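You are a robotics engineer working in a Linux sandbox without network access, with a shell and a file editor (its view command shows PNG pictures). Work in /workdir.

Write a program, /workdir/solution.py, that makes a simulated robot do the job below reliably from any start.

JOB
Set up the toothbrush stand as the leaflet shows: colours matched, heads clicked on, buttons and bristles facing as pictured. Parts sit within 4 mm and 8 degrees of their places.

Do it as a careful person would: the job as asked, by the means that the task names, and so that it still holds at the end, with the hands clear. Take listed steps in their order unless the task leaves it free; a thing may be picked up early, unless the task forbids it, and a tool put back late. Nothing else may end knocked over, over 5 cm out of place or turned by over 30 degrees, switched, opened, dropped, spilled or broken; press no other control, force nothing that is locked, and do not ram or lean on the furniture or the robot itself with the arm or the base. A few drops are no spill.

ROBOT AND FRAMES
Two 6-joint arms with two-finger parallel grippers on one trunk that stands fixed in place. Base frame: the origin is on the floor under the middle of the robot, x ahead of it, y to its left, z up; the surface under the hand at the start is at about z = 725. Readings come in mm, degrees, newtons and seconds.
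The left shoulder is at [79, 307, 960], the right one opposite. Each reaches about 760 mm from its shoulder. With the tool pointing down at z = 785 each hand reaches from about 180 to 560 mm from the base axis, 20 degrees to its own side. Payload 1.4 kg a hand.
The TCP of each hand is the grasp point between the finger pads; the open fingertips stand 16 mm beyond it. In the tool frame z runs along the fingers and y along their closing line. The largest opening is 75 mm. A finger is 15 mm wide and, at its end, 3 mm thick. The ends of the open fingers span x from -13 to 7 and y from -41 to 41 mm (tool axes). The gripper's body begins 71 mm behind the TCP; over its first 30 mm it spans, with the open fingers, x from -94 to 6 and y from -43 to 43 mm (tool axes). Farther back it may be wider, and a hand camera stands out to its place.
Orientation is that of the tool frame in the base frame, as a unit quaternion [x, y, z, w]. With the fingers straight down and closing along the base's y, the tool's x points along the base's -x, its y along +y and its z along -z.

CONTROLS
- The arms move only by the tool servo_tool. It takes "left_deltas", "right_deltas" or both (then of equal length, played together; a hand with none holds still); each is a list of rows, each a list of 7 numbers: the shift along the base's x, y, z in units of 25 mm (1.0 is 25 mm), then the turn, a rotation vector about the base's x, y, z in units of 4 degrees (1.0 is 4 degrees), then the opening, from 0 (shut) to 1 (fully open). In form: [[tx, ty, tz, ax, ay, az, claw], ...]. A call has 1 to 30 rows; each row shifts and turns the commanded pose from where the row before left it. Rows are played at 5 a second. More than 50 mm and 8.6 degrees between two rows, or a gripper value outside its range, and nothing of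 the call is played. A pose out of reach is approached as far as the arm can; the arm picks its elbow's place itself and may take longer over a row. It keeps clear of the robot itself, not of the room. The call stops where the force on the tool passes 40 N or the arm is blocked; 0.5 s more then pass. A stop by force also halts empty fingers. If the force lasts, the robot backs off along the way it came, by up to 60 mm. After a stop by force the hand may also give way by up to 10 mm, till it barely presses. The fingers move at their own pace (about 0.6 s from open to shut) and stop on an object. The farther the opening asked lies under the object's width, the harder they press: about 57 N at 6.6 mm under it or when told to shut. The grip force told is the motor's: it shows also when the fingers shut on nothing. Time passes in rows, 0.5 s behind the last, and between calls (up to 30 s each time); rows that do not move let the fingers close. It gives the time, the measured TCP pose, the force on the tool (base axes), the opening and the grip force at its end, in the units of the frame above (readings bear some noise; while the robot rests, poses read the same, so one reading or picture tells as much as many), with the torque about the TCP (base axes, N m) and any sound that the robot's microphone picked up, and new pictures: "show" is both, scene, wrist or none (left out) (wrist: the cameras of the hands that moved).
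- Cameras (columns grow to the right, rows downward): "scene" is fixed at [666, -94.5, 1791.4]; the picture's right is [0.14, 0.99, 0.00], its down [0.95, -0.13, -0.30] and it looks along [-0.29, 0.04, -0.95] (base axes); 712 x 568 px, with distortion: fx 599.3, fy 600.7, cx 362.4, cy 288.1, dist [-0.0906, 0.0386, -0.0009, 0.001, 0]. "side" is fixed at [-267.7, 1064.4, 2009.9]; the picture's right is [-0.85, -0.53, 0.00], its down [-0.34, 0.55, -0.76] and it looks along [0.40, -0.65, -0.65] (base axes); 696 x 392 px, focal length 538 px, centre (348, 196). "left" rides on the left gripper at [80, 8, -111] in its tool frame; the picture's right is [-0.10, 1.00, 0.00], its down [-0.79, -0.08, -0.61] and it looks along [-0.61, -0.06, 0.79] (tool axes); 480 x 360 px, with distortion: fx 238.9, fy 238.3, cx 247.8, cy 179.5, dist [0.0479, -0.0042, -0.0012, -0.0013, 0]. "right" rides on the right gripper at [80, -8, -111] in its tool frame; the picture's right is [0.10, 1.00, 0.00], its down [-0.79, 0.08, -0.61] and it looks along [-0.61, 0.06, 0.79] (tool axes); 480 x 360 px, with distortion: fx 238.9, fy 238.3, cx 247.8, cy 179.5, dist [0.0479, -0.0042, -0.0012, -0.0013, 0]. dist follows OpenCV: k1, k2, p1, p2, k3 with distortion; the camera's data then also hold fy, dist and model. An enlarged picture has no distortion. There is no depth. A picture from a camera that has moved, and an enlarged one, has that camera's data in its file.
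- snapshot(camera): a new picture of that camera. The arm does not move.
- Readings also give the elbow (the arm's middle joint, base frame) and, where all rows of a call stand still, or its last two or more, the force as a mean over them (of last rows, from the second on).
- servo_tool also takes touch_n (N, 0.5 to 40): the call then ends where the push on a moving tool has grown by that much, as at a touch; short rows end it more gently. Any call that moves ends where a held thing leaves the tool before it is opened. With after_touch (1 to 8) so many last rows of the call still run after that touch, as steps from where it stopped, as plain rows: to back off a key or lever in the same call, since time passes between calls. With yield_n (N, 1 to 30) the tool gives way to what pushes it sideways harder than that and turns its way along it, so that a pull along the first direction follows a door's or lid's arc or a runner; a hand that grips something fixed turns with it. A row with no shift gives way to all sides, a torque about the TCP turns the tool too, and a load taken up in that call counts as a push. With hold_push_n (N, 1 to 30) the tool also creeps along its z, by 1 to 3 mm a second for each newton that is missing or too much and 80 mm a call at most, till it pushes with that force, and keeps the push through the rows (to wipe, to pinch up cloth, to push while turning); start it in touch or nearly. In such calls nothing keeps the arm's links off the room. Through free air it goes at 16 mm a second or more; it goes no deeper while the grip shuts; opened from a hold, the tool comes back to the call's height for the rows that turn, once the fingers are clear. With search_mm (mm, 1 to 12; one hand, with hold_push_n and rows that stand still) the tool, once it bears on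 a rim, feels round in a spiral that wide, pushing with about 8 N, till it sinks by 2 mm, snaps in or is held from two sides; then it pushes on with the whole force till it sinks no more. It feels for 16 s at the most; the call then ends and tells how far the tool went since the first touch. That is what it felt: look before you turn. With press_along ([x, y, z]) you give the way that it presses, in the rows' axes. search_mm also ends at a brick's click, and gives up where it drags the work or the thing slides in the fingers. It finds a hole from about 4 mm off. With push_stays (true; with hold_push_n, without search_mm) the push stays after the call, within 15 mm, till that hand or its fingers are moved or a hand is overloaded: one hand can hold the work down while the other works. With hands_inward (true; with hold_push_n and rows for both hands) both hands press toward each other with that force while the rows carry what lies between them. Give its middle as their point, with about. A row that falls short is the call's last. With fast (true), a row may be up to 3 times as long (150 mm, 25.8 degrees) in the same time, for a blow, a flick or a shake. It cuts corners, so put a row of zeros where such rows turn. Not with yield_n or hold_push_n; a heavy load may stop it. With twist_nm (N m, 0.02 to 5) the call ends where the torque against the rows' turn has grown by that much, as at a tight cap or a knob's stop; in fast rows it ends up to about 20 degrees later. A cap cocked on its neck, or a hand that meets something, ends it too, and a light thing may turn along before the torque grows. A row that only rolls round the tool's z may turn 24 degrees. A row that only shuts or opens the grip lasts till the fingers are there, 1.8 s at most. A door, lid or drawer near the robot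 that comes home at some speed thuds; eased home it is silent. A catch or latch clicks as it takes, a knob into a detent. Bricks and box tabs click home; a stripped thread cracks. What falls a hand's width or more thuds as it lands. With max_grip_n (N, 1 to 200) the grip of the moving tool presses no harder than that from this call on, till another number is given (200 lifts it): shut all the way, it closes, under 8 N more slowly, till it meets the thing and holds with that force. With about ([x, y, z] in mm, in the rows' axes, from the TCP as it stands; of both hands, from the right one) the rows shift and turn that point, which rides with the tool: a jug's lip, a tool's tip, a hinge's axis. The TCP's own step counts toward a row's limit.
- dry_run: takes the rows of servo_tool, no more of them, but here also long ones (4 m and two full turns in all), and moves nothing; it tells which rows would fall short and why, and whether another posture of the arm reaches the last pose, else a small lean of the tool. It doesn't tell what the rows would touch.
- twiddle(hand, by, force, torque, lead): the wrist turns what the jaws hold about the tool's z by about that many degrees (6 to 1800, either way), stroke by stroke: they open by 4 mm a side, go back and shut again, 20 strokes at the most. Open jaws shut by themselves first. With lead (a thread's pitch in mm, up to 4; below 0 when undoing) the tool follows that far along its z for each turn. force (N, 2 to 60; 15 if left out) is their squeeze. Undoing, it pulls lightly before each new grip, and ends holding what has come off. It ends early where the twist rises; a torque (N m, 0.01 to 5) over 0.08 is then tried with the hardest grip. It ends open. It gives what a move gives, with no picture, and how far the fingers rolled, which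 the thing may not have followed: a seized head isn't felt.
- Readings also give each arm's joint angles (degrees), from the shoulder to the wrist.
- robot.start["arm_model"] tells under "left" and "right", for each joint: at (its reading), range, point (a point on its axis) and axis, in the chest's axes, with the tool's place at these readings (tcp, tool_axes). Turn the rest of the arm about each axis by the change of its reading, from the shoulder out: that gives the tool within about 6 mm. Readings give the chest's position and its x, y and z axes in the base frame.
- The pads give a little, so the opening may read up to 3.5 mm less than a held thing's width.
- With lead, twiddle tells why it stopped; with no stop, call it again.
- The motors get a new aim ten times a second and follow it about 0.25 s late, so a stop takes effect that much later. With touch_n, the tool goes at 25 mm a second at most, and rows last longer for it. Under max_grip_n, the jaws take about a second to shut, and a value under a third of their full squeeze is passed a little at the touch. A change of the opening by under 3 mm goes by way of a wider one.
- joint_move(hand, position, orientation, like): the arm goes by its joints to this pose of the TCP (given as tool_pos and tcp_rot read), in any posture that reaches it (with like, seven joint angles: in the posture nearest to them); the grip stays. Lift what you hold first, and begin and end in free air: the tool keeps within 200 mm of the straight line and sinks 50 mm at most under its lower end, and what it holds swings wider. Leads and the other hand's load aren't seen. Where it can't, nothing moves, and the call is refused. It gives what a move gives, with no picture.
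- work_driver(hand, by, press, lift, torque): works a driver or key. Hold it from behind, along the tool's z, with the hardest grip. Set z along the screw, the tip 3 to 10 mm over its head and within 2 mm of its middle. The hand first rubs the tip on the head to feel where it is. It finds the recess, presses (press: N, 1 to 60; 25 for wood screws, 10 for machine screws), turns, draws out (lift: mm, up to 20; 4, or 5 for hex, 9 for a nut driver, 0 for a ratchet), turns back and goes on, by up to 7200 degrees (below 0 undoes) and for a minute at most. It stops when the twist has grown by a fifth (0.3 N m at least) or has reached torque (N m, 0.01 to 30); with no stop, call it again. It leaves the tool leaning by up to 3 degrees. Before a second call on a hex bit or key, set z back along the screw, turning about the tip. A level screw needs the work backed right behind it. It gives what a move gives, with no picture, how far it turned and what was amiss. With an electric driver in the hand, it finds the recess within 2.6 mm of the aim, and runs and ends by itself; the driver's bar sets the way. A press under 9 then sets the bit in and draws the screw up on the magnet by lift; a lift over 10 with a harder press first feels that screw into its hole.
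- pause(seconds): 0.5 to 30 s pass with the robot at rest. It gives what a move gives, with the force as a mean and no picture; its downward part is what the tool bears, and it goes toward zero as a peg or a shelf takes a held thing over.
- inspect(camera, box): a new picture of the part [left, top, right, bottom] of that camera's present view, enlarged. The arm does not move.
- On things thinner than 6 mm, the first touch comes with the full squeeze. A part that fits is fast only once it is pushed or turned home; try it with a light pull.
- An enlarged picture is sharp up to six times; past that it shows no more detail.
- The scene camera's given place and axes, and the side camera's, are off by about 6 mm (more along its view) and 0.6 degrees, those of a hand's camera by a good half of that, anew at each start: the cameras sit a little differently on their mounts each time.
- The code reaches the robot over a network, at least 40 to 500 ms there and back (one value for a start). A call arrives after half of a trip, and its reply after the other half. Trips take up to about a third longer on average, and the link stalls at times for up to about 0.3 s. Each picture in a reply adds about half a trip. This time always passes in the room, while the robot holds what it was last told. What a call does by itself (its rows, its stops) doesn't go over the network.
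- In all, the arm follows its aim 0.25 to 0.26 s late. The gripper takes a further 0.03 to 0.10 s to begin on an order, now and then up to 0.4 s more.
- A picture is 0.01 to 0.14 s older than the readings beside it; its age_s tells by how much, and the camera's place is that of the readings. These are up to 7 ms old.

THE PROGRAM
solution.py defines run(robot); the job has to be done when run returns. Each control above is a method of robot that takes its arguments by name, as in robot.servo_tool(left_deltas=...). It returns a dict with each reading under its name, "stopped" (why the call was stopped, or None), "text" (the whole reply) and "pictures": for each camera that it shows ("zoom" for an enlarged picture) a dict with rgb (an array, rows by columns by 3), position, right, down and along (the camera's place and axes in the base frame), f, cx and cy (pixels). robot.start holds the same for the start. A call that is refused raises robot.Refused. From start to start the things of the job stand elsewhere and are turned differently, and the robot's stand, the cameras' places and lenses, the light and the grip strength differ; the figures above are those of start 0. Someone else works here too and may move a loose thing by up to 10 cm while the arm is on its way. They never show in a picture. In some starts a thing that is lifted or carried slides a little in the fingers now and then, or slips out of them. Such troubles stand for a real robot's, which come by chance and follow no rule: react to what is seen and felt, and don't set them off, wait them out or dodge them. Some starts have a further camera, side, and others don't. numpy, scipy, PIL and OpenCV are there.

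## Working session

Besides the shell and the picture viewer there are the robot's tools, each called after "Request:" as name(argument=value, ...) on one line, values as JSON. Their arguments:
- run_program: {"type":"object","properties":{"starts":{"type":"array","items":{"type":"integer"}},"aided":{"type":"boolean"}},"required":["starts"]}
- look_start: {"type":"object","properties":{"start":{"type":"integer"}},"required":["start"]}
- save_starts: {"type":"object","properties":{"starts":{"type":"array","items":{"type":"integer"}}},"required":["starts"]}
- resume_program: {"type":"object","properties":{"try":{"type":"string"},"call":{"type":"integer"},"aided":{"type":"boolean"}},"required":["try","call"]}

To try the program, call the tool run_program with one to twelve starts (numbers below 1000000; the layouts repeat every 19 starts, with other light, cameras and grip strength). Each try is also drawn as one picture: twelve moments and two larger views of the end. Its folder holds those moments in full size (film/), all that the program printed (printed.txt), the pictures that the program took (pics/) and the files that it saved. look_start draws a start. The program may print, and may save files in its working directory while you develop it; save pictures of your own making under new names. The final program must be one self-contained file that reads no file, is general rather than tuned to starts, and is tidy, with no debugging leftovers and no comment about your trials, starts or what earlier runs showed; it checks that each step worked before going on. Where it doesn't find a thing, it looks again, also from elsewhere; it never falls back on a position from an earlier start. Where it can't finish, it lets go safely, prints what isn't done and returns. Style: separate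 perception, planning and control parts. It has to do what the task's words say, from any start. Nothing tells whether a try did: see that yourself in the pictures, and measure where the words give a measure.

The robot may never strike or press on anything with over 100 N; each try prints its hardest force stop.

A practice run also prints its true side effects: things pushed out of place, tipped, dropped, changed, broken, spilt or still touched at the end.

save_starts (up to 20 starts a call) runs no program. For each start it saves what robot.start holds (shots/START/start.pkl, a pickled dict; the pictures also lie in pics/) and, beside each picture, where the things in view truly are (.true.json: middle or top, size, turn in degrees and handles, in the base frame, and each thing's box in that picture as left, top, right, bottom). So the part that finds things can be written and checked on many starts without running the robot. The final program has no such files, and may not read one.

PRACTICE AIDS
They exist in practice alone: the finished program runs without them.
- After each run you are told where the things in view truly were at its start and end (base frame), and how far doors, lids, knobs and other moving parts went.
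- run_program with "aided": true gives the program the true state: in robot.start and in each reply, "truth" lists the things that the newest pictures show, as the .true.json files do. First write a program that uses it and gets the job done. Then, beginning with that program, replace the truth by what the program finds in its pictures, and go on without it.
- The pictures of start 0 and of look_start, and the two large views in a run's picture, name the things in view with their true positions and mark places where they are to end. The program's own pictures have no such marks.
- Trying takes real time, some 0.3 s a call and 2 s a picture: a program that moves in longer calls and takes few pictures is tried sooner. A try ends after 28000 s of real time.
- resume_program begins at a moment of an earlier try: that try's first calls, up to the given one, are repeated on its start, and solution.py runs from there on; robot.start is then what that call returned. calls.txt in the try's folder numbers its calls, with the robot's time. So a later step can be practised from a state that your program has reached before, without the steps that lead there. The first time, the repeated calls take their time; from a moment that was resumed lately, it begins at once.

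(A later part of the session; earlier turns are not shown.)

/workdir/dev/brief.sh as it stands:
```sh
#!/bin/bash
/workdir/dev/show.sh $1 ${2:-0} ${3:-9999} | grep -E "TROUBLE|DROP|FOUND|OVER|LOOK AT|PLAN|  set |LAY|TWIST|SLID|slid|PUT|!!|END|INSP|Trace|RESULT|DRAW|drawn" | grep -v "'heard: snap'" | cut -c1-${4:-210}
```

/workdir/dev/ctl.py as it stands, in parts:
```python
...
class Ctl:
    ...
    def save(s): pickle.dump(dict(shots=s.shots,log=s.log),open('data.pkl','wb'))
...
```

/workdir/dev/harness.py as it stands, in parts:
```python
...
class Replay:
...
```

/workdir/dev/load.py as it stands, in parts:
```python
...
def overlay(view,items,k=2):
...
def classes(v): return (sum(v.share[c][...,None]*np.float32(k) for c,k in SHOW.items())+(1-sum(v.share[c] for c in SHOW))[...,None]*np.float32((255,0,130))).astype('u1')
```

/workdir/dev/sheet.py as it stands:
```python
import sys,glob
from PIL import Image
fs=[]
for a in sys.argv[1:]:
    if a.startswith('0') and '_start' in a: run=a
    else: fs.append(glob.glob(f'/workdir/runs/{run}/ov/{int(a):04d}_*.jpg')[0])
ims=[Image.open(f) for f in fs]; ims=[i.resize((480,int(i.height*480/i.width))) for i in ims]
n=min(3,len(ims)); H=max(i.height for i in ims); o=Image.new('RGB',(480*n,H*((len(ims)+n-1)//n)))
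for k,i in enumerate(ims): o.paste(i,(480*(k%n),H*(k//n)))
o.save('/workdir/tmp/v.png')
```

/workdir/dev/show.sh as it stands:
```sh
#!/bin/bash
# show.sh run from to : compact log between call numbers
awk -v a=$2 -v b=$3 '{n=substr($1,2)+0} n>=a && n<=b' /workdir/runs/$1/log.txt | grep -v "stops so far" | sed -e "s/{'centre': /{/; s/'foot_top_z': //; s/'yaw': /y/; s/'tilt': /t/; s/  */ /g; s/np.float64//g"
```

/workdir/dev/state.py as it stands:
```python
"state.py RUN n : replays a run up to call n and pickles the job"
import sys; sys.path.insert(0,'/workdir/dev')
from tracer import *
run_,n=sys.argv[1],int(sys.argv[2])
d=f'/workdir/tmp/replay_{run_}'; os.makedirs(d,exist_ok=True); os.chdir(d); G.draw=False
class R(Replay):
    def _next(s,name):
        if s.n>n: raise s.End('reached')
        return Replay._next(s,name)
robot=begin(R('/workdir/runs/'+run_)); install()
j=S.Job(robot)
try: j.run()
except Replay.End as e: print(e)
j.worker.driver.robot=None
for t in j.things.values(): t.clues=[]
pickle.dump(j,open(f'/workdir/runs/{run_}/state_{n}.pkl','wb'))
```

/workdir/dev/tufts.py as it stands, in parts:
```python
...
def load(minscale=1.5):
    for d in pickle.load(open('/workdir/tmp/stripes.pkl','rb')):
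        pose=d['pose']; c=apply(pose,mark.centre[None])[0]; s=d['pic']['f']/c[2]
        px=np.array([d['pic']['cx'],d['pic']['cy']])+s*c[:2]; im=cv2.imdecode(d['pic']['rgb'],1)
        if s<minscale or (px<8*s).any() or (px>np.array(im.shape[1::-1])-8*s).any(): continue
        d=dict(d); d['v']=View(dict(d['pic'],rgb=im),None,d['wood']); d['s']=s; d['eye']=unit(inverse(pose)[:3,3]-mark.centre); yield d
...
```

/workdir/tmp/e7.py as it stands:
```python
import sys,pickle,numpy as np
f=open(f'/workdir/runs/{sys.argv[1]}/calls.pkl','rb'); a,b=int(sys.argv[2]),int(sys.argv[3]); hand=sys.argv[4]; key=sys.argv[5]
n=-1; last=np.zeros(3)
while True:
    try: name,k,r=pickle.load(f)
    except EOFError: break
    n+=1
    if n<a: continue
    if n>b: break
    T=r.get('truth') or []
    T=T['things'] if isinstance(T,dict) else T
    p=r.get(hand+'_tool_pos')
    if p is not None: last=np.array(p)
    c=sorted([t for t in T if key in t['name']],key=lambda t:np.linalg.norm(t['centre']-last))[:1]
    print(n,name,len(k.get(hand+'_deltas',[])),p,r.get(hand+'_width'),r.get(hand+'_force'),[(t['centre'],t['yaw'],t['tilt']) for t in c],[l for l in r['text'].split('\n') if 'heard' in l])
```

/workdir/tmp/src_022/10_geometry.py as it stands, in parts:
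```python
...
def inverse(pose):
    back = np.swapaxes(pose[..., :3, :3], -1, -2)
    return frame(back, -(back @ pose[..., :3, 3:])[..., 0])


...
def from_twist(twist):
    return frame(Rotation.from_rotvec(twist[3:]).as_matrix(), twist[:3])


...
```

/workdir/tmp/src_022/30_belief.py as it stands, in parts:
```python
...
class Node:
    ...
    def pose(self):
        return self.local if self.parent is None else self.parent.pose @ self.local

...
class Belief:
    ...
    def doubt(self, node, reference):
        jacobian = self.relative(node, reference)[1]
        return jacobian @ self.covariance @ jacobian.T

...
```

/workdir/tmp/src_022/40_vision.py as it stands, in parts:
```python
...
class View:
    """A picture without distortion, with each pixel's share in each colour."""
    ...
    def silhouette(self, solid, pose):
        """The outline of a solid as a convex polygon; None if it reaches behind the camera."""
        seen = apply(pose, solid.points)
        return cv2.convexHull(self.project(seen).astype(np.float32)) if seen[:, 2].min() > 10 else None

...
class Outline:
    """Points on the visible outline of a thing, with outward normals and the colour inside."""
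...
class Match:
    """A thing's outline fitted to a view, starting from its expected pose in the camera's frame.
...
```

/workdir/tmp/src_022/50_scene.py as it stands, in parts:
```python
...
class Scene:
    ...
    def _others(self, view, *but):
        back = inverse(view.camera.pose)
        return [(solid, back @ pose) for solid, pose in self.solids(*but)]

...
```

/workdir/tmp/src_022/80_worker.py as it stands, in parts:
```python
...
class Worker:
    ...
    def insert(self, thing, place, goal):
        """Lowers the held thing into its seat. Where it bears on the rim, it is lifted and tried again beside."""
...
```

```bash
cd /workdir; dev/brief.sh 022_start123 0 9999 190 | tail -60
```

```text
[13 32s] SLIDE right hd110 t60 at[50. -7. 36.] [710. -39. -69.]
[35 99s] slid to [706. -29. -68.] {[705.0, -32.0, 755.0], y-68.0, t0, [725.0, 785.0]}
[35 99s] PLAN beaker 3.4 left hd-31 t20 at[494. 28. 773.] 4s 
[63 167s] PUT beaker rel [-0.9 0.7 -0.1] rot [-0. -0.5 -4. ] sd [1.4 1.5 0.2] 1.6 {[598.0, 401.0, 763.0], y178.0, t0, [725.0, 801.0]}
[63 167s] SLIDE left hd50 t40 at[-120. -3. 39.] [562. -43. -38.]
[83 222s] slid to [572. -39. -36.] {[570.0, -41.0, 755.0], y-36.0, t0, [725.0, 785.0]}
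[83 222s] PLAN green handle 0.1 left hd-32 t20 at[560. 166. 841.] 2s 
[115 276s] PUT green handle rel [-0.2 0.3 0.1] rot [-0.2 0.3 -0.2] sd [0.3 0.2 0.5] 4.8 {[475.0, 29.0, 811.0], y-36.0, t0, [737.0, 885.0]}
[119 290s] LOOK AT green handle [-0.11 -0.93 0.35] [476. 31. 811.] lean0 y-36 sd 0.8 {[475.0, 29.0, 811.0], y-36.0, t0, [737.0, 885.0]}
[119 290s] PLAN orange handle 0.3 left hd-42 t30 at[496. 280. 840.] 2s 
[149 360s] PUT orange handle rel [ 0.2 -0.4 0.6] rot [-0.2 0.5 -0.1] sd [0.4 0.2 0.5] 8.5 {[520.0, -5.0, 811.0], y-35.0, t0, [737.0, 885.0]}
[154 376s] LOOK AT orange handle [-0.03 -0.95 0.32] [522. -2. 811.] lean0 y-34 sd 0.9 {[520.0, -5.0, 811.0], y-35.0, t0, [737.0, 885.0]}
[154 376s] PLAN purple handle 1.4 right hd29 t60 at[528. 223. 836.] 1s 
[183 439s] PUT purple handle rel [0.1 0.1 0.7] rot [-0.3 -0. -0.1] sd [0.2 0.4 0.2] 0.8 {[564.0, -37.0, 811.0], y-36.0, t0, [737.0, 885.0]}
[184 439s] PLAN green ring 1.4 right hd39 t20 at[509. -96. 743.] 1s 
[231 515s] PUT green ring rel [ 0.1 -0.4 -0.3] rot [0.1 0.1 0. ] sd [0.3 0.3 0.4] 4.4 {[476.0, 28.0, 863.0], y-156.0, t0, [859.0, 867.0]}
[232 515s] PLAN orange ring 1.7 right hd-0 t30 at[ 669. -307. 743.] 0s 
[277 593s] PUT orange ring rel [ 0.1 -0.1 -0.3] rot [ 0. -0. -0.2] sd [0.4 0.2 0.3] 4.7 {[520.0, -5.0, 863.0], y-71.0, t0, [859.0, 867.0]}
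[278 593s] PLAN purple ring 1.5 right hd50 t30 at[377. 21. 743.] 1s 
[333 688s] PUT purple ring rel [-0.3 0.1 -0.2] rot [-0.1 0. 0.9] sd [0.3 0.3 0.3] 4.5 {[564.0, -36.0, 863.0], y-150.0, t0, [859.0, 867.0]}
[334 688s] PLAN first head 0.9 right hd-18 t30 at[ 522. -194. 758.] 1s 
[352 729s] TROUBLE in way : a pose is out of the right arm's reach
[368 755s] PUT first head rel [-1. 4.7 8.1] rot [-92.8 53. 89.8] sd [2.1 1.5 1.8] 4.0 {[438.0, -56.0, 733.0], y-27.0, t93, [719.0, 746.0]}
[370 755s] FOUND first head [442. -56. 732.] lean91 y-127 unfaced {[438.0, -56.0, 733.0], y-27.0, t93, [719.0, 746.0]}
[370 755s] PLAN first head 23.0 right hd59 t19 at[429. -78. 744.] 1s [442. -56. 732.] lean91 y-127 unfaced
[383 779s] LAY -0.3 hd119 t18 at[433. -67. 744.] 3s
[394 800s] PUT first head rel [0.8 0.4 1.3] rot [-0.3 -0.6 -0.2] sd [1.4 1.3 1.7] 13.4 {[416.0, -46.0, 733.0], y34.0, t93, [719.0, 746.0]}
[395 800s] PLAN first head 4.8 right hd120 t-31 at[427. -56. 743.] 1s [420. -43. 731.] lean91 y32
[442 891s] TROUBLE in move : stopped in row 11 (right hand): the arm was blocked; the commanded pose is now the measured one
[447 895s] PUT first head rel [ 0.2 -0. -0.3] rot [-0.3 0.1 -0.3] sd [0.4 0.3 0.2] 17.7 {[473.0, 29.0, 903.0], y-101.0, t1, [867.0, 939.0]}
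[451 907s] LOOK AT first head [-0.16 -0.87 0.47] [477. 32. 902.] lean0 y-101 sd 1.9 {[473.0, 29.0, 903.0], y-101.0, t1, [867.0, 939.0]}
[451 907s] TWIST first head 0.6 right by 64.6 hd-1 t30 at[474. 32. 891.] {[473.0, 29.0, 903.0], y-101.0, t1, [867.0, 939.0]}
[473 966s] PUT first head rel [ 0.2 -0.2 -0.3] rot [-0.4 -0.6 -4.4] sd [0.2 0.3 0.4] 2.3 {[474.0, 26.0, 903.0], y-33.0, t1, [867.0, 938.0]}
[474 966s] TWIST first head 0.5 right by 4.4 hd57 t30 at[475. 29. 891.] {[474.0, 26.0, 903.0], y-33.0, t1, [867.0, 938.0]}
[495 1003s] PUT first head rel [ 0.1 -0.1 -0.2] rot [-0.4 -0.6 -0.4] sd [0.2 0.3 0.4] 2.3 {[474.0, 25.0, 903.0], y-28.0, t0, [867.0, 938.0]}
[496 1003s] TWIST green handle 1.5 left by -10.3 hd-26 t60 at[477. 31. 842.] {[475.0, 28.0, 811.0], y-26.0, t0, [737.0, 885.0]}
[517 1048s] PUT green handle rel [-0.2 -0.3 1.3] rot [0.1 0.5 0. ] sd [0.4 0.2 0.3] 4.3 {[476.0, 27.0, 811.0], y-36.0, t0, [737.0, 885.0]}
[522 1060s] LOOK AT first head [-0.05 -0.79 0.61] [477. 31. 903.] lean0 y-38 sd 1.8 {[474.0, 25.0, 903.0], y-38.0, t0, [867.0, 938.0]}
[525 1070s] LOOK AT green handle [ 0.06 -0.94 0.33] [477. 31. 811.] lean0 y-36 sd 0.8 {[476.0, 27.0, 811.0], y-36.0, t0, [737.0, 885.0]}
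[525 1070s] PLAN second head 0.9 right hd-18 t30 at[ 505. -242. 757.] 0s 
[570 1154s] PUT second head rel [-0.1 -0.1 -0.2] rot [-0.2 -0.3 0.5] sd [0.2 0.3 0.3] 5.2 {[518.0, -7.0, 903.0], y-35.0, t0, [867.0, 938.0]}
[574 1165s] LOOK AT second head [-0.06 -0.89 0.44] [522. -2. 903.] lean0 y-35 sd 5.0 {[518.0, -7.0, 903.0], y-35.0, t0, [867.0, 938.0]}
[577 1174s] LOOK AT second head [ 0.04 -0.97 0.26] [522. -2. 902.] lean1 y-36 sd 1.9 {[518.0, -7.0, 903.0], y-35.0, t0, [867.0, 938.0]}
[577 1174s] PLAN third head 1.0 right hd-28 t30 at[ 490. -289. 758.] 0s 
[627 1266s] PUT third head rel [ 0.2 -0.2 -0.1] rot [-0.1 -0.1 4.4] sd [0.2 0.3 0.3] 1.9 {[562.0, -40.0, 903.0], y-31.0, t0, [867.0, 938.0]}
[628 1266s] TWIST third head 0.9 right by -4.4 hd48 t30 at[564. -36. 892.] {[562.0, -40.0, 903.0], y-31.0, t0, [867.0, 938.0]}
[651 1315s] PUT third head rel [ 0.1 -0.3 -0.2] rot [-0.4 0.4 1.6] sd [0.2 0.3 0.3] 2.3 {[562.0, -40.0, 903.0], y-35.0, t1, [867.0, 939.0]}
[652 1315s] PLAN dispenser 5.4 left hd-3 t40 at[697. 266. 803.] 5s 
[681 1377s] PUT dispenser rel [ 3.5 -2.3 0. ] rot [-0.1 -0. 0.2] sd [1.2 1.1 0.2] 3.0 {[422.0, 173.0, 783.0], y-87.0, t0, [725.0, 841.0]}
[682 1377s] PLAN dispenser 1.7 right hd50 t60 at[423. 177. 800.] 2s 
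[718 1471s] PUT dispenser rel [-0.5 0.1 1. ] rot [ 0.4 -0.3 1.4] sd [0.2 0.3 0.2] 4.1 {[608.0, -69.0, 795.0], y-54.0, t0, [737.0, 853.0]}
[719 1471s] PLAN beaker 5.0 left hd17 t20 at[598. 404. 774.] 4s 
[743 1520s] PUT beaker rel [ 1.1 -0.3 -0.1] rot [-0.2 -0.3 1.1] sd [1.1 1.1 0.2] 1.7 {[421.0, 177.0, 763.0], y149.0, t0, [725.0, 801.0]}
[744 1520s] PLAN beaker 1.4 right hd51 t50 at[421. 180. 797.] 2s 
[786 1628s] PUT beaker rel [ 0.4 -0.5 0.2] rot [ 0.1 -0.2 -1.6] sd [0.3 0.3 0.3] 3.7 {[662.0, -107.0, 775.0], y151.0, t0, [737.0, 813.0]}
[793 1654s] INSPECT []
[797 1667s] LOOK AT first head [ 0.05 -0.78 0.62] [477. 30. 902.] lean0 y-38 sd 1.8 {[474.0, 25.0, 903.0], y-38.0, t0, [867.0, 938.0]}
[800 1675s] LOOK AT second head [ 0.01 -0.84 0.54] [522. -2. 902.] lean0 y-35 sd 1.8 {[518.0, -7.0, 903.0], y-35.0, t0, [867.0, 938.0]}
[803 1683s] LOOK AT third head [ 0.06 -0.86 0.51] [565. -35. 903.] lean0 y-35 sd 1.7 {[562.0, -40.0, 903.0], y-35.0, t0, [867.0, 938.0]}
[805 1696s] END cpu 625
```

```bash
cd /workdir; dev/show.sh 022_start123 340 370 | cut -c1-200; python3 tmp/e7.py 022_start123 344 368 right 'brush head' | cut -c1-160
```

```text
[341 705s] see right z fihead:258/0.99/2 sehead:166/0.99/0 rack:24/1.00/2 stan:12/1.00/2 -
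[341 705s] aligned [ 0.4 0.7 -0. ] [-0.3 -0.2 0.3] 
[343 708s] see right z fihead:218/0.99/1 sehead:160/0.98/1 rack:23/0.96/2 stan:11/1.00/0 -
[345 710s] see right z fihead:214/0.99/0 sehead:149/0.99/1 rack:22/1.00/1 stan:11/0.91/2 -
[345 710s] aligned [0.1 0.5 0.9] [-0.3 -0.2 -0. ] 
[346 713s] gripped first head w 12.4 in hand [0.1 0. 0.6]
[348 715s] see right z sehead:172/0.87/1 fihead:108/0.96/1 rack:23/1.00/2 stan:13/1.00/3 -
[348 715s] lifted hd90 t30 at[ 0. -2. 23.] plan hd90 t30 at[-0. -3. 24.] {[517.0, -197.0, 793.0], y-109.0, t0, [758.0, 829.0]}
[348 715s] set 0.2 ('green handle', 'hd54 t30 at[475. 30. 890.]', 0) 0s
[352 729s] see right stan:269/0.98/3 grhand:93/0.98/1 puhand:87/1.00/1 orhand:80/0.97/0 beak:63/1.00/0 disp:54/0.83/3 hold:71/0.99/2 fihead:36/0.92/1w grring:23/0.96/0 puring:19/0.79/0 - orring:8/0.88
[352 729s] TROUBLE in way : a pose is out of the right arm's reach
[352 729s] Trouble: a pose is out of the right arm's reach.
[354 732s] see scene stan:210/0.99/3 rack:120/1.00/0 disp:82/0.98/0 puhand:54/0.94/0 orhand:51/0.92/1 grhand:47/1.00/0 thhead:43/0.84/0 sehead:42/0.76/0 hold:24/0.96/0 puring:8/1.00/0 -
[354 732s] set 6.7 (None, 'hd31 t15 at[419. -90. 750.]', -60) 2s
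[356 738s] see right stan:217/0.95/1 grhand:64/1.00/0 beak:44/1.00/1 hold:62/0.98/2 fihead:57/0.79/1 rack:15/1.00/1 -
[358 742s] see right stan:96/0.99/0 rack:30/1.00/2 hold:58/0.97/1 fihead:51/0.80/0
[359 742s] see right z stan:118/0.88/3 fihead:94/0.61/0w
[360 746s] move rel [ 0.1 -0.8 20.5] rot [-0.2 0.1 -0.2] sd [1.6 1.6 1.4] 11.8 push -0.0 F [0.0, 0.1, -0.1] 
[361 746s] see right z stan:124/0.82/3 fihead:93/0.66/0w
[361 746s] aligned [-0.1 1.1 1.4] [-0.1 0. 0.8] rel [ 0.9 -0.4 20.6] rot [ 0.1 0.1 -0.8] sd [1.3 1.4 1. ] 11.4
[362 748s] move rel [-0.5 -0. 7.6] rot [ 0.1 0.1 -0. ] sd [1.6 1.5 1.1] 11.4 push -0.0 F [0.1, 0.3, -0.4] 
[363 750s] move rel [-0.3 0.2 0.4] rot [0. 0. 0.2] sd [1.6 1.5 1.2] 11.4 push -0.0 F [-0.5, 0.2, 2.1] 
[367 755s] see right stan:101/0.99/1 rack:34/1.00/0 fihead:69/0.19/6w MISS hold:47/1.00/0 orhand:10/0.90/0 -
[368 755s] see right z fihead:133/0.99/0 stan:23/1.00/0
[368 755s] PUT first head rel [-1. 4.7 8.1] rot [-92.8 53. 89.8] sd [2.1 1.5 1.8] 4.0 {[438.0, -56.0, 733.0], y-27.0, t93, [719.0, 746.0]}
[369 755s] see scene stan:163/0.99/1 rack:120/1.00/0 disp:82/0.98/0 puhand:53/0.96/0 beak:42/0.98/0 orhand:35/0.89/0 thhead:43/0.86/0 sehead:40/0.80/0 fihead:21/1.00/0 hold:21/1.00/0 puring:8/1.00/0 -
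[370 755s] see scene z stan:153/0.94/4 fihead:115/0.98/10 rack:25/1.00/3 orhand:9/1.00/0 -
[370 755s] FOUND first head [442. -56. 732.] lean91 y-127 unfaced {[438.0, -56.0, 733.0], y-27.0, t93, [719.0, 746.0]}
[370 755s] PLAN first head 23.0 right hd59 t19 at[429. -78. 744.] 1s [442. -56. 732.] lean91 y-127 unfaced
344 servo_tool 2 [521.9, -196.6, 756.6] 27.9 [-0.2, -0.5, -0.5] [([519.0, -196.0, 768.0], -108.0, 0)] []
345 inspect 0 None None None [([519.0, -196.0, 768.0], -108.0, 0)] []
346 servo_tool 1 [522.3, -196.1, 756.5] 12.4 [0.0, 0.3, 0.3] [([519.0, -196.0, 769.0], -109.0, 0)] []
347 servo_tool 8 [520.7, -196.2, 781.3] 12.4 [0.0, 0.0, 0.2] [([517.0, -197.0, 793.0], -109.0, 0)] []
348 inspect 0 None None None [([517.0, -197.0, 793.0], -109.0, 0)] []
349 servo_tool 0 [521.0, -196.2, 781.6] 12.4 [0.2, -0.5, 0.6] [([518.0, -197.0, 794.0], -109.0, 0)] []
350 servo_tool 0 [521.0, -196.3, 781.6] 12.4 [-0.4, -0.5, -0.6] [([518.0, -197.0, 794.0], -109.0, 0)] []
351 servo_tool 20 [490.4, -33.7, 907.0] 12.4 [0.6, 1.3, 0.8] [([492.0, -37.0, 916.0], -56.0, 2)] []
352 snapshot 0 None None None [([492.0, -37.0, 916.0], -56.0, 2)] []
353 servo_tool 1 [490.3, -33.5, 906.8] 12.4 [-0.4, 0.5, -0.5] [([492.0, -37.0, 916.0], -56.0, 2)] []
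354 snapshot 0 None None None [([492.0, -37.0, 916.0], -56.0, 2)] []
355 servo_tool 6 [440.9, -71.0, 827.2] 12.4 [0.6, 0.8, -0.4] [([444.0, -73.0, 838.0], -58.0, 11)] []
356 snapshot 0 None None None [([444.0, -73.0, 838.0], -58.0, 11)] []
357 servo_tool 7 [415.2, -89.6, 772.4] 12.4 [0.3, 1.0, 0.3] [([419.0, -92.0, 784.0], -59.0, 15)] []
358 snapshot 0 None None None [([419.0, -92.0, 784.0], -59.0, 15)] []
359 inspect 0 None None None [([419.0, -92.0, 784.0], -59.0, 15)] []
360 servo_tool 3 [417.2, -88.1, 770.4] 12.4 [0.0, 0.1, -0.1] [([422.0, -91.0, 782.0], -59.0, 17)] []
361 inspect 0 None None None [([422.0, -91.0, 782.0], -59.0, 17)] []
362 servo_tool 4 [417.6, -87.0, 757.6] 12.4 [0.1, 0.3, -0.4] [([423.0, -90.0, 769.0], -58.0, 17)] []
363 servo_tool 7 [417.9, -87.0, 750.4] 12.4 [-0.5, 0.2, 2.1] [([424.0, -90.0, 762.0], -58.0, 17)] []
364 servo_tool 2 [417.2, -87.3, 751.3] 12.4 [-0.8, -0.8, 0.0] [([423.0, -91.0, 762.0], -58.0, 17)] []
365 servo_tool 1 [417.1, -87.1, 751.2] 27.5 [-0.3, 0.7, -0.3] [([438.0, -56.0, 733.0], -27.0, 93)] []
366 servo_tool 7 [409.0, -92.1, 794.8] 27.5 [0.6, -0.5, -0.4] [([438.0, -56.0, 733.0], -27.0, 93)] []
367 snapshot 0 None None None [([438.0, -56.0, 733.0], -27.0, 93)] []
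368 inspect 0 None None None [([438.0, -56.0, 733.0], -27.0, 93)] []
```

```bash
cd /workdir; dev/show.sh 022_start118 280 346 | cut -c1-180 | grep -v "aligned" | tail -62
```

```text
[283 621s] see right stan:158/0.85/5w puhand:88/0.99/1 rack:52/1.00/3 fihead:67/0.96/1 sehead:59/0.97/0 thhead:49/1.00/0 hold:39/0.92/3 puring:22/1.00/0
[285 627s] see right stan:155/0.79/7 disp:79/1.00/2 puhand:82/0.95/5 rack:62/1.00/6 grhand:40/1.00/1 orhand:40/1.00/0 fihead:48/1.00/0 sehead:41/1.00/0 thhead:33/1.00/0 puring:24/0
[286 627s] see right z fihead:122/0.96/2 sehead:97/0.99/1 rack:27/1.00/2
[288 631s] see right z fihead:113/0.98/0 sehead:95/1.00/0 rack:26/1.00/1
[290 634s] see right z fihead:56/0.98/1 rack:26/1.00/1 sehead:64/1.00/0
[292 636s] see right z fihead:47/1.00/0 rack:22/1.00/0 sehead:57/0.96/0
[293 639s] gripped first head w 12.5 in hand [-0.8 0.2 -0.1]
[295 641s] see right z fihead:41/0.98/1 sehead:16/0.94/0 -
[295 641s] lifted hd100 t50 at[ 1. -6. 22.] plan hd100 t50 at[ 1. -6. 22.] {[524.0, -143.0, 794.0], y-61.0, t0, [759.0, 830.0]}
[295 641s] set 0.6 ('green handle', 'hd-19 t50 at[497. 57. 890.]', 0) 0s
[298 652s] see right grhand:78/0.92/3 orhand:36/1.00/1 puhand:15/1.00/1 - orring:45/0.93/1 puring:43/0.98/0 grring:35/0.94/0 sehead:22/1.00/1 fihead:4/0.00/0 -
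[300 657s] see right grhand:33/0.97/1 orhand:23/1.00/0 fihead:7/0.00/0 - orring:34/0.82/0w grring:31/0.94/0 puring:21/0.95/1
[301 657s] see right z fihead:4/0.50/0 -
[303 668s] see left stan:187/0.93/3 disp:86/1.00/3 grhand:84/0.98/1 orhand:82/0.89/4 puhand:52/0.94/1 rack:12/1.00/0 - thhead:26/1.00/0 grring:14/0.93/1w - puring:14/0.93/0 - orrin
[303 668s] second view ['left'] ['hd-54 t46 at[525. 230. 925.]']
[304 672s] move rel [-1.1 -0.4 26.4] rot [ 0. -0.1 -0.3] sd [1. 2.7 2. ] 3.5 push -0.0 F [1.1, 1.1, -0.3] 
[305 672s] see left z orhand:37/1.00/1 beak:30/0.97/0 thhead:97/0.94/3 grhand:28/1.00/1 puhand:21/1.00/0 grring:59/1.00/0 rack:14/1.00/2 - orring:50/0.96/0 fihead:19/0.79/6w - puri
[306 672s] see right z grhand:36/0.97/1 grring:68/0.99/0 orring:23/1.00/1
[307 676s] move rel [-0.1 0.5 23.4] rot [-0. 0.2 -0.2] sd [0.8 1.6 0.5] 3.5 push -0.0 F [-0.4, -0.1, -0.5] 
[308 676s] see left z orhand:37/1.00/0 thhead:104/0.94/0 beak:31/0.97/0 grhand:29/0.97/0 puhand:22/1.00/0 grring:60/1.00/0 orring:53/0.94/0 rack:14/1.00/1 - puring:23/0.96/0 sehead
[309 676s] see right z grhand:28/1.00/3 grring:69/0.97/1 orhand:11/1.00/0 - orring:28/1.00/1
[310 680s] move rel [-0.4 -0.3 25.1] rot [0. 0.1 0.2] sd [0.8 1.6 0.5] 3.5 push -0.0 F [-0.3, -0.5, -0.3] 
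[311 680s] see left z orhand:39/1.00/0 beak:31/0.97/0 thhead:100/0.93/0 grhand:29/0.97/0 puhand:22/1.00/0 grring:59/1.00/0 orring:51/0.94/0 rack:15/1.00/1 - puring:23/0.91/0 sehead
[312 680s] see right z grhand:27/1.00/1 grring:68/0.94/1 orhand:12/1.00/1 - orring:29/1.00/0
[313 684s] move rel [-1.4 -1.4 11.5] rot [0.2 0.4 0.3] sd [0.9 1.6 0.6] 3.5 push -0.0 F [0.6, 1.3, 0.9] 
[314 686s] move rel [-5.3 0.4 11.1] rot [0.5 1.9 0.2] sd [0.9 1.6 0.7] 3.5 push -0.0 F [0.7, 0.9, 2.3] 
[315 690s] move rel [-1.5 -1.2 7.2] rot [0.5 0.9 0.1] sd [1. 1.7 0.7] 3.5 push 9.0 F [-0.8, -0.1, 10.5] 
[316 692s] move rel [-0.6 -2.1 5.4] rot [0.2 0.5 0.4] sd [1. 1.7 0.8] 3.5 push 13.0 F [-0.5, 0.2, 13.0] 
[317 695s] move rel [-0.2 -2.9 2.5] rot [0.1 0.5 0.6] sd [1. 1.7 0.8] 3.5 push 19.0 F [-0.6, -0.3, 18.9] 
[319 700s] !! ['heard: thud']
[321 703s] see right disp:106/0.99/2 grhand:74/1.00/0 orhand:59/1.00/1 puhand:30/1.00/0 rack:12/1.00/3 - thhead:36/0.81/0 puring:24/0.92/0 orring:21/0.90/0 grring:15/0.87/0 - sehea
[322 703s] see right z orhand:14/1.00/0 - grring:42/0.81/0 orring:27/1.00/0 fihead:24/0.62/1
[322 703s] PUT first head rel [-0. -0.1 0.2] rot [0.2 0.1 0.3] sd [0.3 0.4 0.3] 5.3 {[431.0, 143.0, 732.0], y-96.0, t91, [724.0, 739.0]}
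[323 703s] see scene stan:209/0.91/1 beak:114/0.97/0 rack:100/0.97/4 disp:93/0.99/0 puhand:60/0.95/0 orhand:58/0.93/0 grhand:52/0.96/1 thhead:53/0.91/1 sehead:49/0.76/0w fihead:48/
[325 716s] see right disp:85/0.94/3 grhand:64/0.97/3 orhand:48/1.00/1 stan:41/0.98/1 hold:98/1.00/2 fihead:76/0.11/2 MISS orring:23/0.91/0
[326 716s] see right z disp:186/0.99/1 grhand:86/0.99/0 fihead:161/0.12/4 MISS orhand:28/0.93/0 stan:19/1.00/1w - orring:46/0.93/0 grring:20/0.85/0w - hold:8/1.00/1 -
[326 716s] LOOK AT first head [ 0.6 -0.56 0.57] [502. 55. 903.] lean0 y-118 LOST sd 5.3 {[431.0, 143.0, 732.0], y-96.0, t91, [724.0, 739.0]}
[328 727s] see left orhand:62/0.98/1 puhand:60/0.98/0 grhand:57/1.00/1 stan:57/0.89/1 disp:54/1.00/1 rack:48/0.98/2 fihead:58/0.14/2w MISS thhead:27/0.96/0 sehead:24/0.92/0 orring:
[329 727s] see left z orhand:99/0.99/0 grhand:84/1.00/1 puhand:80/0.94/0 fihead:172/0.10/0w MISS rack:44/0.91/2 stan:24/0.96/0 sehead:82/0.94/1 thhead:74/0.96/0 orring:38/0.97/1 gr
[329 727s] LOOK AT first head [-0.46 -0.7 0.55] [502. 55. 903.] lean0 y-118 LOST sd 5.3 {[431.0, 143.0, 732.0], y-96.0, t91, [724.0, 739.0]}
[333 748s] see scene stan:210/0.91/1 beak:114/0.98/0 rack:100/0.98/1 disp:93/1.00/0 puhand:59/0.97/0 orhand:58/0.95/0 grhand:53/0.96/0 thhead:52/0.88/0 sehead:50/0.70/0w fihead:37/
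[334 748s] see scene z stan:469/0.93/2 disp:170/0.95/2 orhand:82/1.00/0 puhand:82/1.00/1 grhand:72/1.00/0 sehead:122/0.93/1 rack:34/0.97/2 thhead:47/0.89/0 hold:34/0.94/2 puring:34
[335 748s] see side z stan:270/0.94/9 disp:74/0.97/2 rack:63/0.59/0 MISS orhand:28/0.89/0 puhand:28/1.00/0 grhand:24/1.00/0 hold:63/1.00/18 fihead:32/0.66/13w - orring:14/0.71/0 - 
[336 748s] see scene z stan:469/0.92/3 disp:101/0.93/1 puhand:81/1.00/0 orhand:80/1.00/0 grhand:65/1.00/0 rack:53/0.96/1 sehead:152/0.95/0 thhead:118/0.86/0 puring:34/0.97/0 orring
[337 748s] see side z stan:277/0.93/3 rack:89/0.62/0w disp:77/0.96/1 orhand:28/0.96/0 puhand:28/0.93/0 grhand:25/1.00/0 beak:16/1.00/0 - sehead:39/0.72/0 hold:38/1.00/3 fihead:31/0
[337 748s] OVER first head [497. 159. 732.] lean90 y30 unfaced {[431.0, 143.0, 732.0], y-96.0, t91, [724.0, 739.0]}
[338 748s] see scene z stan:194/0.81/3 grhand:88/1.00/1 orhand:89/1.00/0 disp:84/0.98/1 puhand:55/1.00/1 puring:63/0.95/0 orring:61/0.95/0 grring:57/0.96/1 fihead:45/0.24/1w MISS h
[340 764s] see left stan:166/0.96/1 disp:87/0.97/2 rack:59/1.00/0 beak:57/1.00/0 puhand:49/0.96/0 orhand:27/0.93/0 hold:70/1.00/1 fihead:37/0.00/0 MISS grhand:9/1.00/0 - thhead:23/
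[341 764s] see right stan:180/0.94/2 rack:110/0.98/4 beak:94/0.97/3 disp:70/0.89/4 puhand:50/1.00/0 orhand:34/0.88/0 grhand:25/0.96/1 hold:83/1.00/5 sehead:39/0.82/0 thhead:38/0.82
[343 769s] see left stan:116/1.00/2 grhand:61/0.98/1 disp:55/0.89/1 orhand:53/0.94/0 hold:115/1.00/1 fihead:27/0.00/0 MISS grring:10/1.00/0 -
[344 769s] see right stan:155/0.94/1 rack:108/0.99/0 beak:40/1.00/0 puhand:20/0.90/1 sehead:34/0.82/0 thhead:31/0.87/0
[346 773s] see left stan:174/0.89/3 puhand:58/0.98/1 grhand:56/0.98/1 orhand:58/0.98/0 disp:41/0.85/4 rack:31/1.00/0 hold:97/1.00/1 fihead:23/0.22/11w MISS thhead:19/0.84/1 - purin
```

```bash
cd /workdir; python3 tmp/e7.py 022_start118 293 321 right 'brush head' | cut -c1-160; python3 dev/sheet.py 022_start118 295 300 301 303 305 306 308 311 312
```

```text
293 servo_tool 1 [522.0, -138.4, 764.9] 12.5 [0.3, 0.3, -0.1] [([524.0, -144.0, 769.0], -61.0, 0)] []
294 servo_tool 8 [522.4, -138.4, 790.2] 12.5 [-0.2, -0.6, -0.5] [([524.0, -143.0, 794.0], -61.0, 0)] []
295 inspect 0 None None None [([524.0, -143.0, 794.0], -61.0, 0)] []
296 servo_tool 30 [524.7, 5.0, 884.2] 12.5 [-2.0, -1.9, 0.5] [([532.0, -6.0, 887.0], -98.0, 12)] []
297 servo_tool 6 [510.3, 31.5, 906.7] 12.5 [-2.3, -2.1, -1.0] [([519.0, 19.0, 909.0], -105.0, 10)] []
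298 snapshot 0 None None None [([519.0, 20.0, 909.0], -105.0, 10)] []
299 servo_tool 16 [484.2, 83.0, 941.3] 12.5 [-1.5, 0.0, -0.1] [([491.0, 72.0, 943.0], -117.0, 1)] []
300 snapshot 0 None None None [([491.0, 72.0, 943.0], -117.0, 1)] []
301 inspect 0 None None None [([491.0, 72.0, 943.0], -117.0, 1)] []
302 servo_tool 0 [483.9, 83.2, 941.7] 12.5 [-0.2, 0.2, 0.3] [([491.0, 72.0, 943.0], -117.0, 1)] []
303 snapshot 0 None None None [([491.0, 72.0, 943.0], -117.0, 1)] []
304 servo_tool 5 [484.3, 83.5, 927.6] 12.5 [1.1, 1.1, -0.3] [([492.0, 72.0, 929.0], -117.0, 1)] []
305 inspect 0 None None None [([492.0, 72.0, 929.0], -117.0, 1)] []
306 inspect 0 None None None [([492.0, 72.0, 929.0], -117.0, 1)] []
307 servo_tool 5 [479.1, 83.4, 931.3] 12.5 [-0.4, -0.1, -0.5] [([488.0, 70.0, 933.0], -117.0, 0)] []
308 inspect 0 None None None [([488.0, 70.0, 933.0], -117.0, 0)] []
309 inspect 0 None None None [([488.0, 70.0, 933.0], -117.0, 0)] []
310 servo_tool 3 [478.0, 84.7, 932.8] 12.5 [-0.3, -0.5, -0.3] [([487.0, 72.0, 935.0], -117.0, 0)] []
311 inspect 0 None None None [([487.0, 72.0, 935.0], -117.0, 0)] []
312 inspect 0 None None None [([487.0, 72.0, 935.0], -117.0, 0)] []
313 servo_tool 9 [477.2, 86.1, 919.0] 12.5 [0.6, 1.3, 0.9] [([486.0, 73.0, 920.0], -117.0, 0)] []
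314 servo_tool 4 [480.0, 88.1, 918.7] 12.5 [0.7, 0.9, 2.3] [([488.0, 75.0, 921.0], -117.0, 2)] []
315 servo_tool 16 [477.2, 86.0, 914.6] 12.5 [-0.8, -0.1, 10.5] [([486.0, 73.0, 920.0], -117.0, 1)] []
316 servo_tool 8 [476.2, 85.7, 912.8] 12.5 [-0.5, 0.2, 13.0] [([486.0, 73.0, 920.0], -117.0, 1)] []
317 servo_tool 11 [475.3, 85.6, 909.9] 12.5 [-0.6, -0.3, 18.9] [([487.0, 72.0, 920.0], -117.0, 2)] []
318 servo_tool 17 [476.1, 85.1, 918.2] 12.5 [-0.1, -0.7, 0.6] [([485.0, 72.0, 920.0], -117.0, 2)] []
319 servo_tool 1 [474.4, 86.3, 916.2] 28.0 [-0.2, 0.0, 0.8] [([403.0, 149.0, 737.0], -172.0, 80)] ['heard: thud']
320 servo_tool 8 [439.3, 95.9, 942.5] 28.0 [-0.2, 0.8, 0.6] [([431.0, 143.0, 732.0], -96.0, 91)] []
321 snapshot 0 None None None [([431.0, 143.0, 732.0], -96.0, 91)] []
```

View /workdir/tmp/v.png

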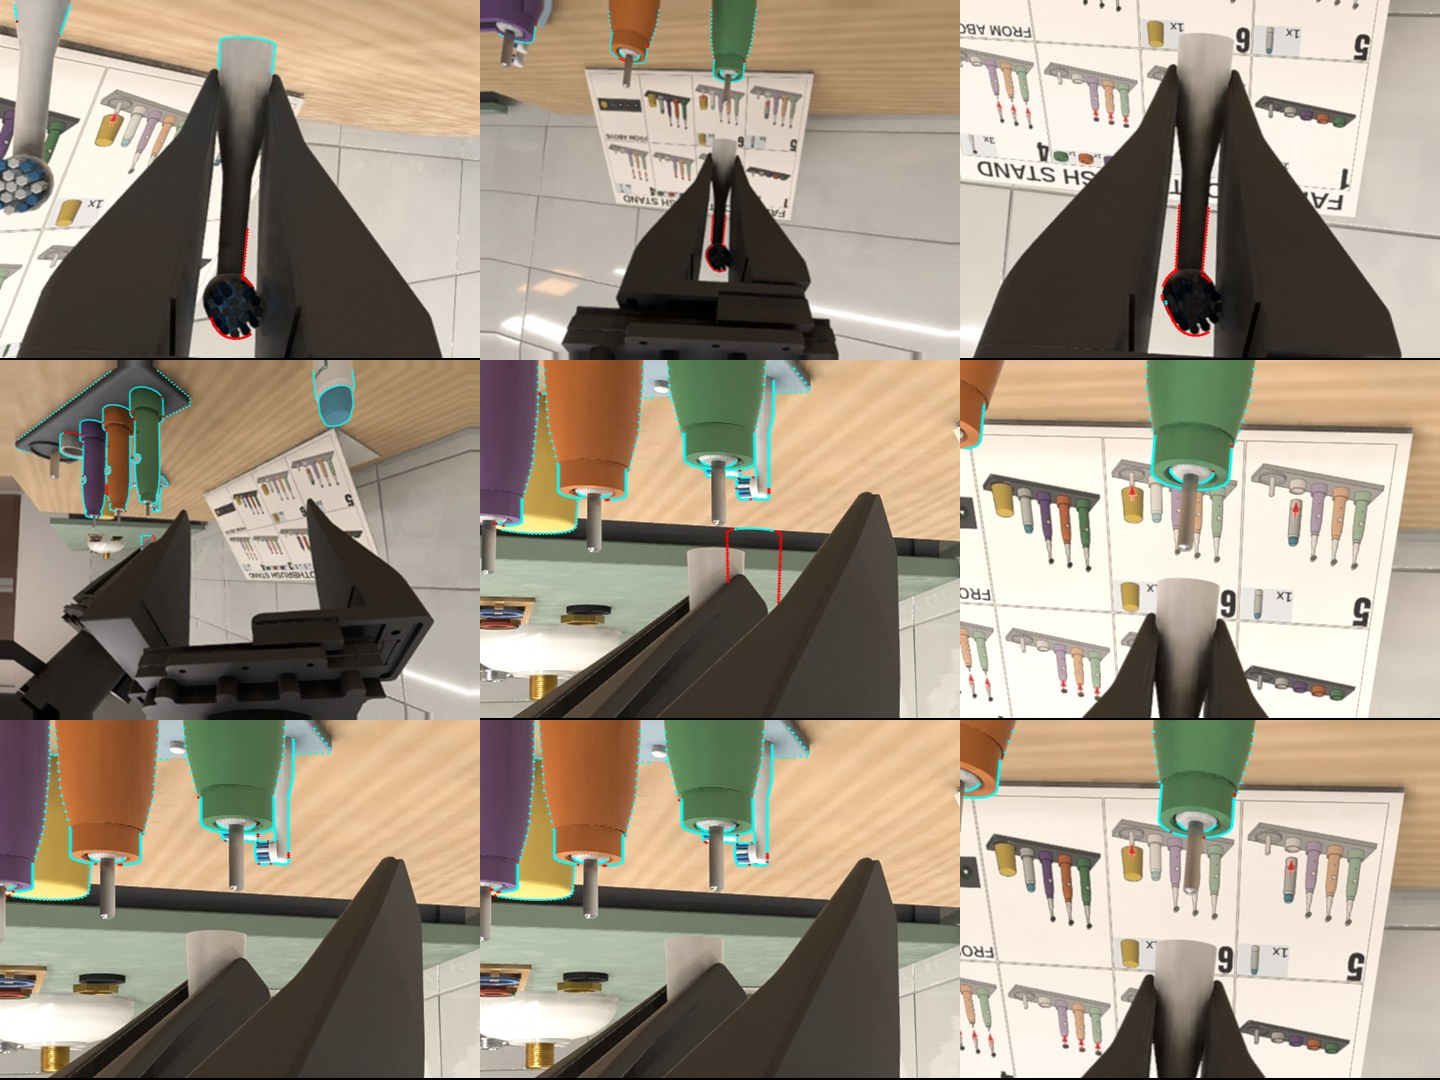

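```bash
cd /workdir; python3 dev/state.py 022_start118 307 >/dev/null; cat > tmp/e13.py <<'E'
import sys; sys.path.insert(0,'/workdir/dev')
from harness import *
def picture(run,n):
    r=Replay('/workdir/runs/'+run)
    for i in range(n):
        name,k,q=pickle.load(r.f)
    for p in q['pictures'].values(): p['rgb']=cv2.imdecode(p['rgb'],1)
    return q
if __name__=='__main__':
    j=pickle.load(open('/workdir/runs/022_start118/state_307.pkl','rb')); sc=j.scene; th=j.things['first head']
    pic=picture('022_start118',308)['pictures']['zoom']
    v=View(pic,sc.cameras['left'],sc.wood['left']); pose=inverse(v.camera.pose)@th.pose; others=sc._others(v,th)
    print(np.sqrt(np.diag(sc.belief.doubt(th,v.camera))))
    im=v.rgb.astype('u1').copy()
    for s,p in others+[(s,pose) for s in th.solids]:
        poly=v.silhouette(s,p)
        if poly is not None: cv2.polylines(im,[poly.round().astype(np.int32)],True,{'white':(255,0,0),'dark':(0,255,0)}.get(s.colour,(0,0,255)),1)
    print(len(Outline(v,th.shape,pose,[])),len(Outline(v,th.shape,pose,others)))
    Image.fromarray(im).resize((960,720)).save('/workdir/tmp/v.png')
E
python3 tmp/e13.py; dev/show.sh 022_start118 303 312 | grep -o "^\[[0-9]* \|fihead[^ ]* [-M]*" | tr '\n' ' '
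```

```text
[1.21 1.63 0.47 0.05 0.02 0.06]
133 64
[303  fihead:11/1.00/0 - [303  [304  [305  fihead:19/0.79/6w - [306  [307  [308  [309  [310  [311  [312  [312  
```

View /workdir/tmp/v.png

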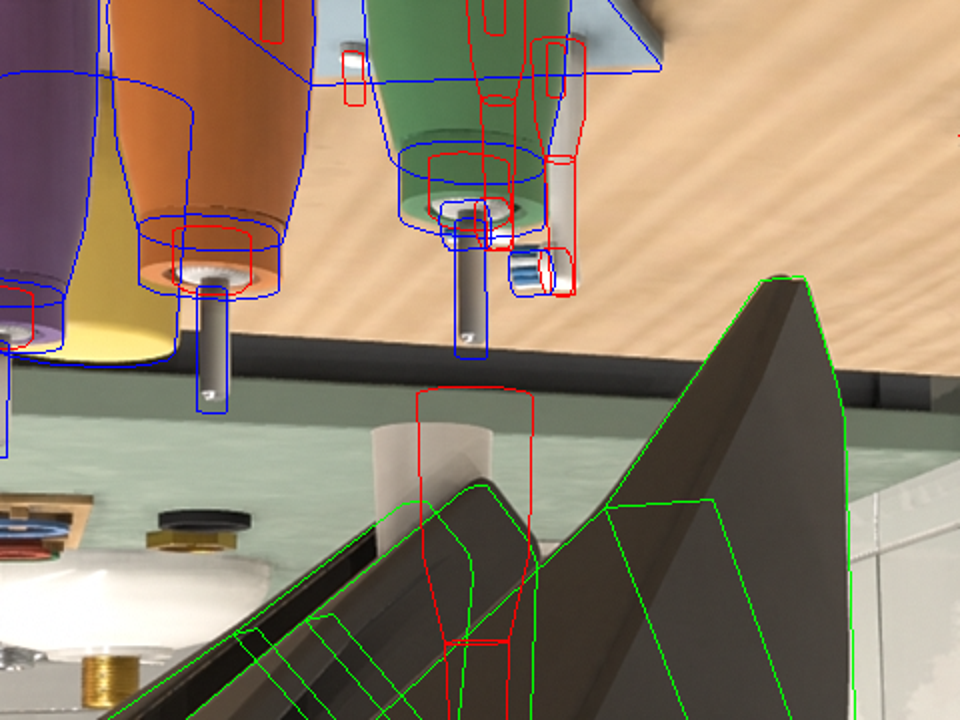

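```bash
cd /workdir; python3 dev/state.py 022_start118 304 >/dev/null; cat > tmp/e14.py <<'E'
from e13 import *
j=pickle.load(open('/workdir/runs/022_start118/state_304.pkl','rb')); sc=j.scene; th=j.things['first head']
pic=picture('022_start118',305)['pictures']['zoom']
v=View(pic,sc.cameras['left'],sc.wood['left']); pose=inverse(v.camera.pose)@th.pose; others=sc._others(v,th)
doubt=sc.belief.doubt(th,v.camera); print(np.sqrt(np.diag(doubt)),sc.count,th.seen)
im=v.rgb.astype('u1').copy()
for s,p in [o for o in others if o[0].colour=='dark']+[(s,pose) for s in th.solids]:
    poly=v.silhouette(s,p)
    if poly is not None: cv2.polylines(im,[poly.round().astype(np.int32)],True,{'white':(255,0,0),'dark':(0,255,0)}.get(s.colour,(0,0,255)),1)
m=Match(v,th.shape,pose,doubt,others); print(m.count,m.support,m.surprise,m.twist,len(m.outline),m.certain,m.filled)
a=overlay(v,[(m,pose@from_twist(m.twist))],1)
g=(np.stack([v.share['grey']]*3,-1)*255).astype('u1')
Image.fromarray(np.vstack([np.hstack([im,a]),np.hstack([classes(v),g])])).save('/workdir/tmp/v.png')
print(v.features[210,240],v.features[190,300],v.features[215,180])
E
cd tmp; python3 e14.py
```

```text
[1.37 2.7  2.02 0.06 0.02 0.06] 148 144
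30 1.0 1.6147905200792476 [-0.12 -1.1  -2.15 -0.   -0.    0.  ] 52 False 0.999237
[-0.11  0.17 -0.09] [-0.22  0.12 -0.63] [-0.25  0.16  0.1 ]
```

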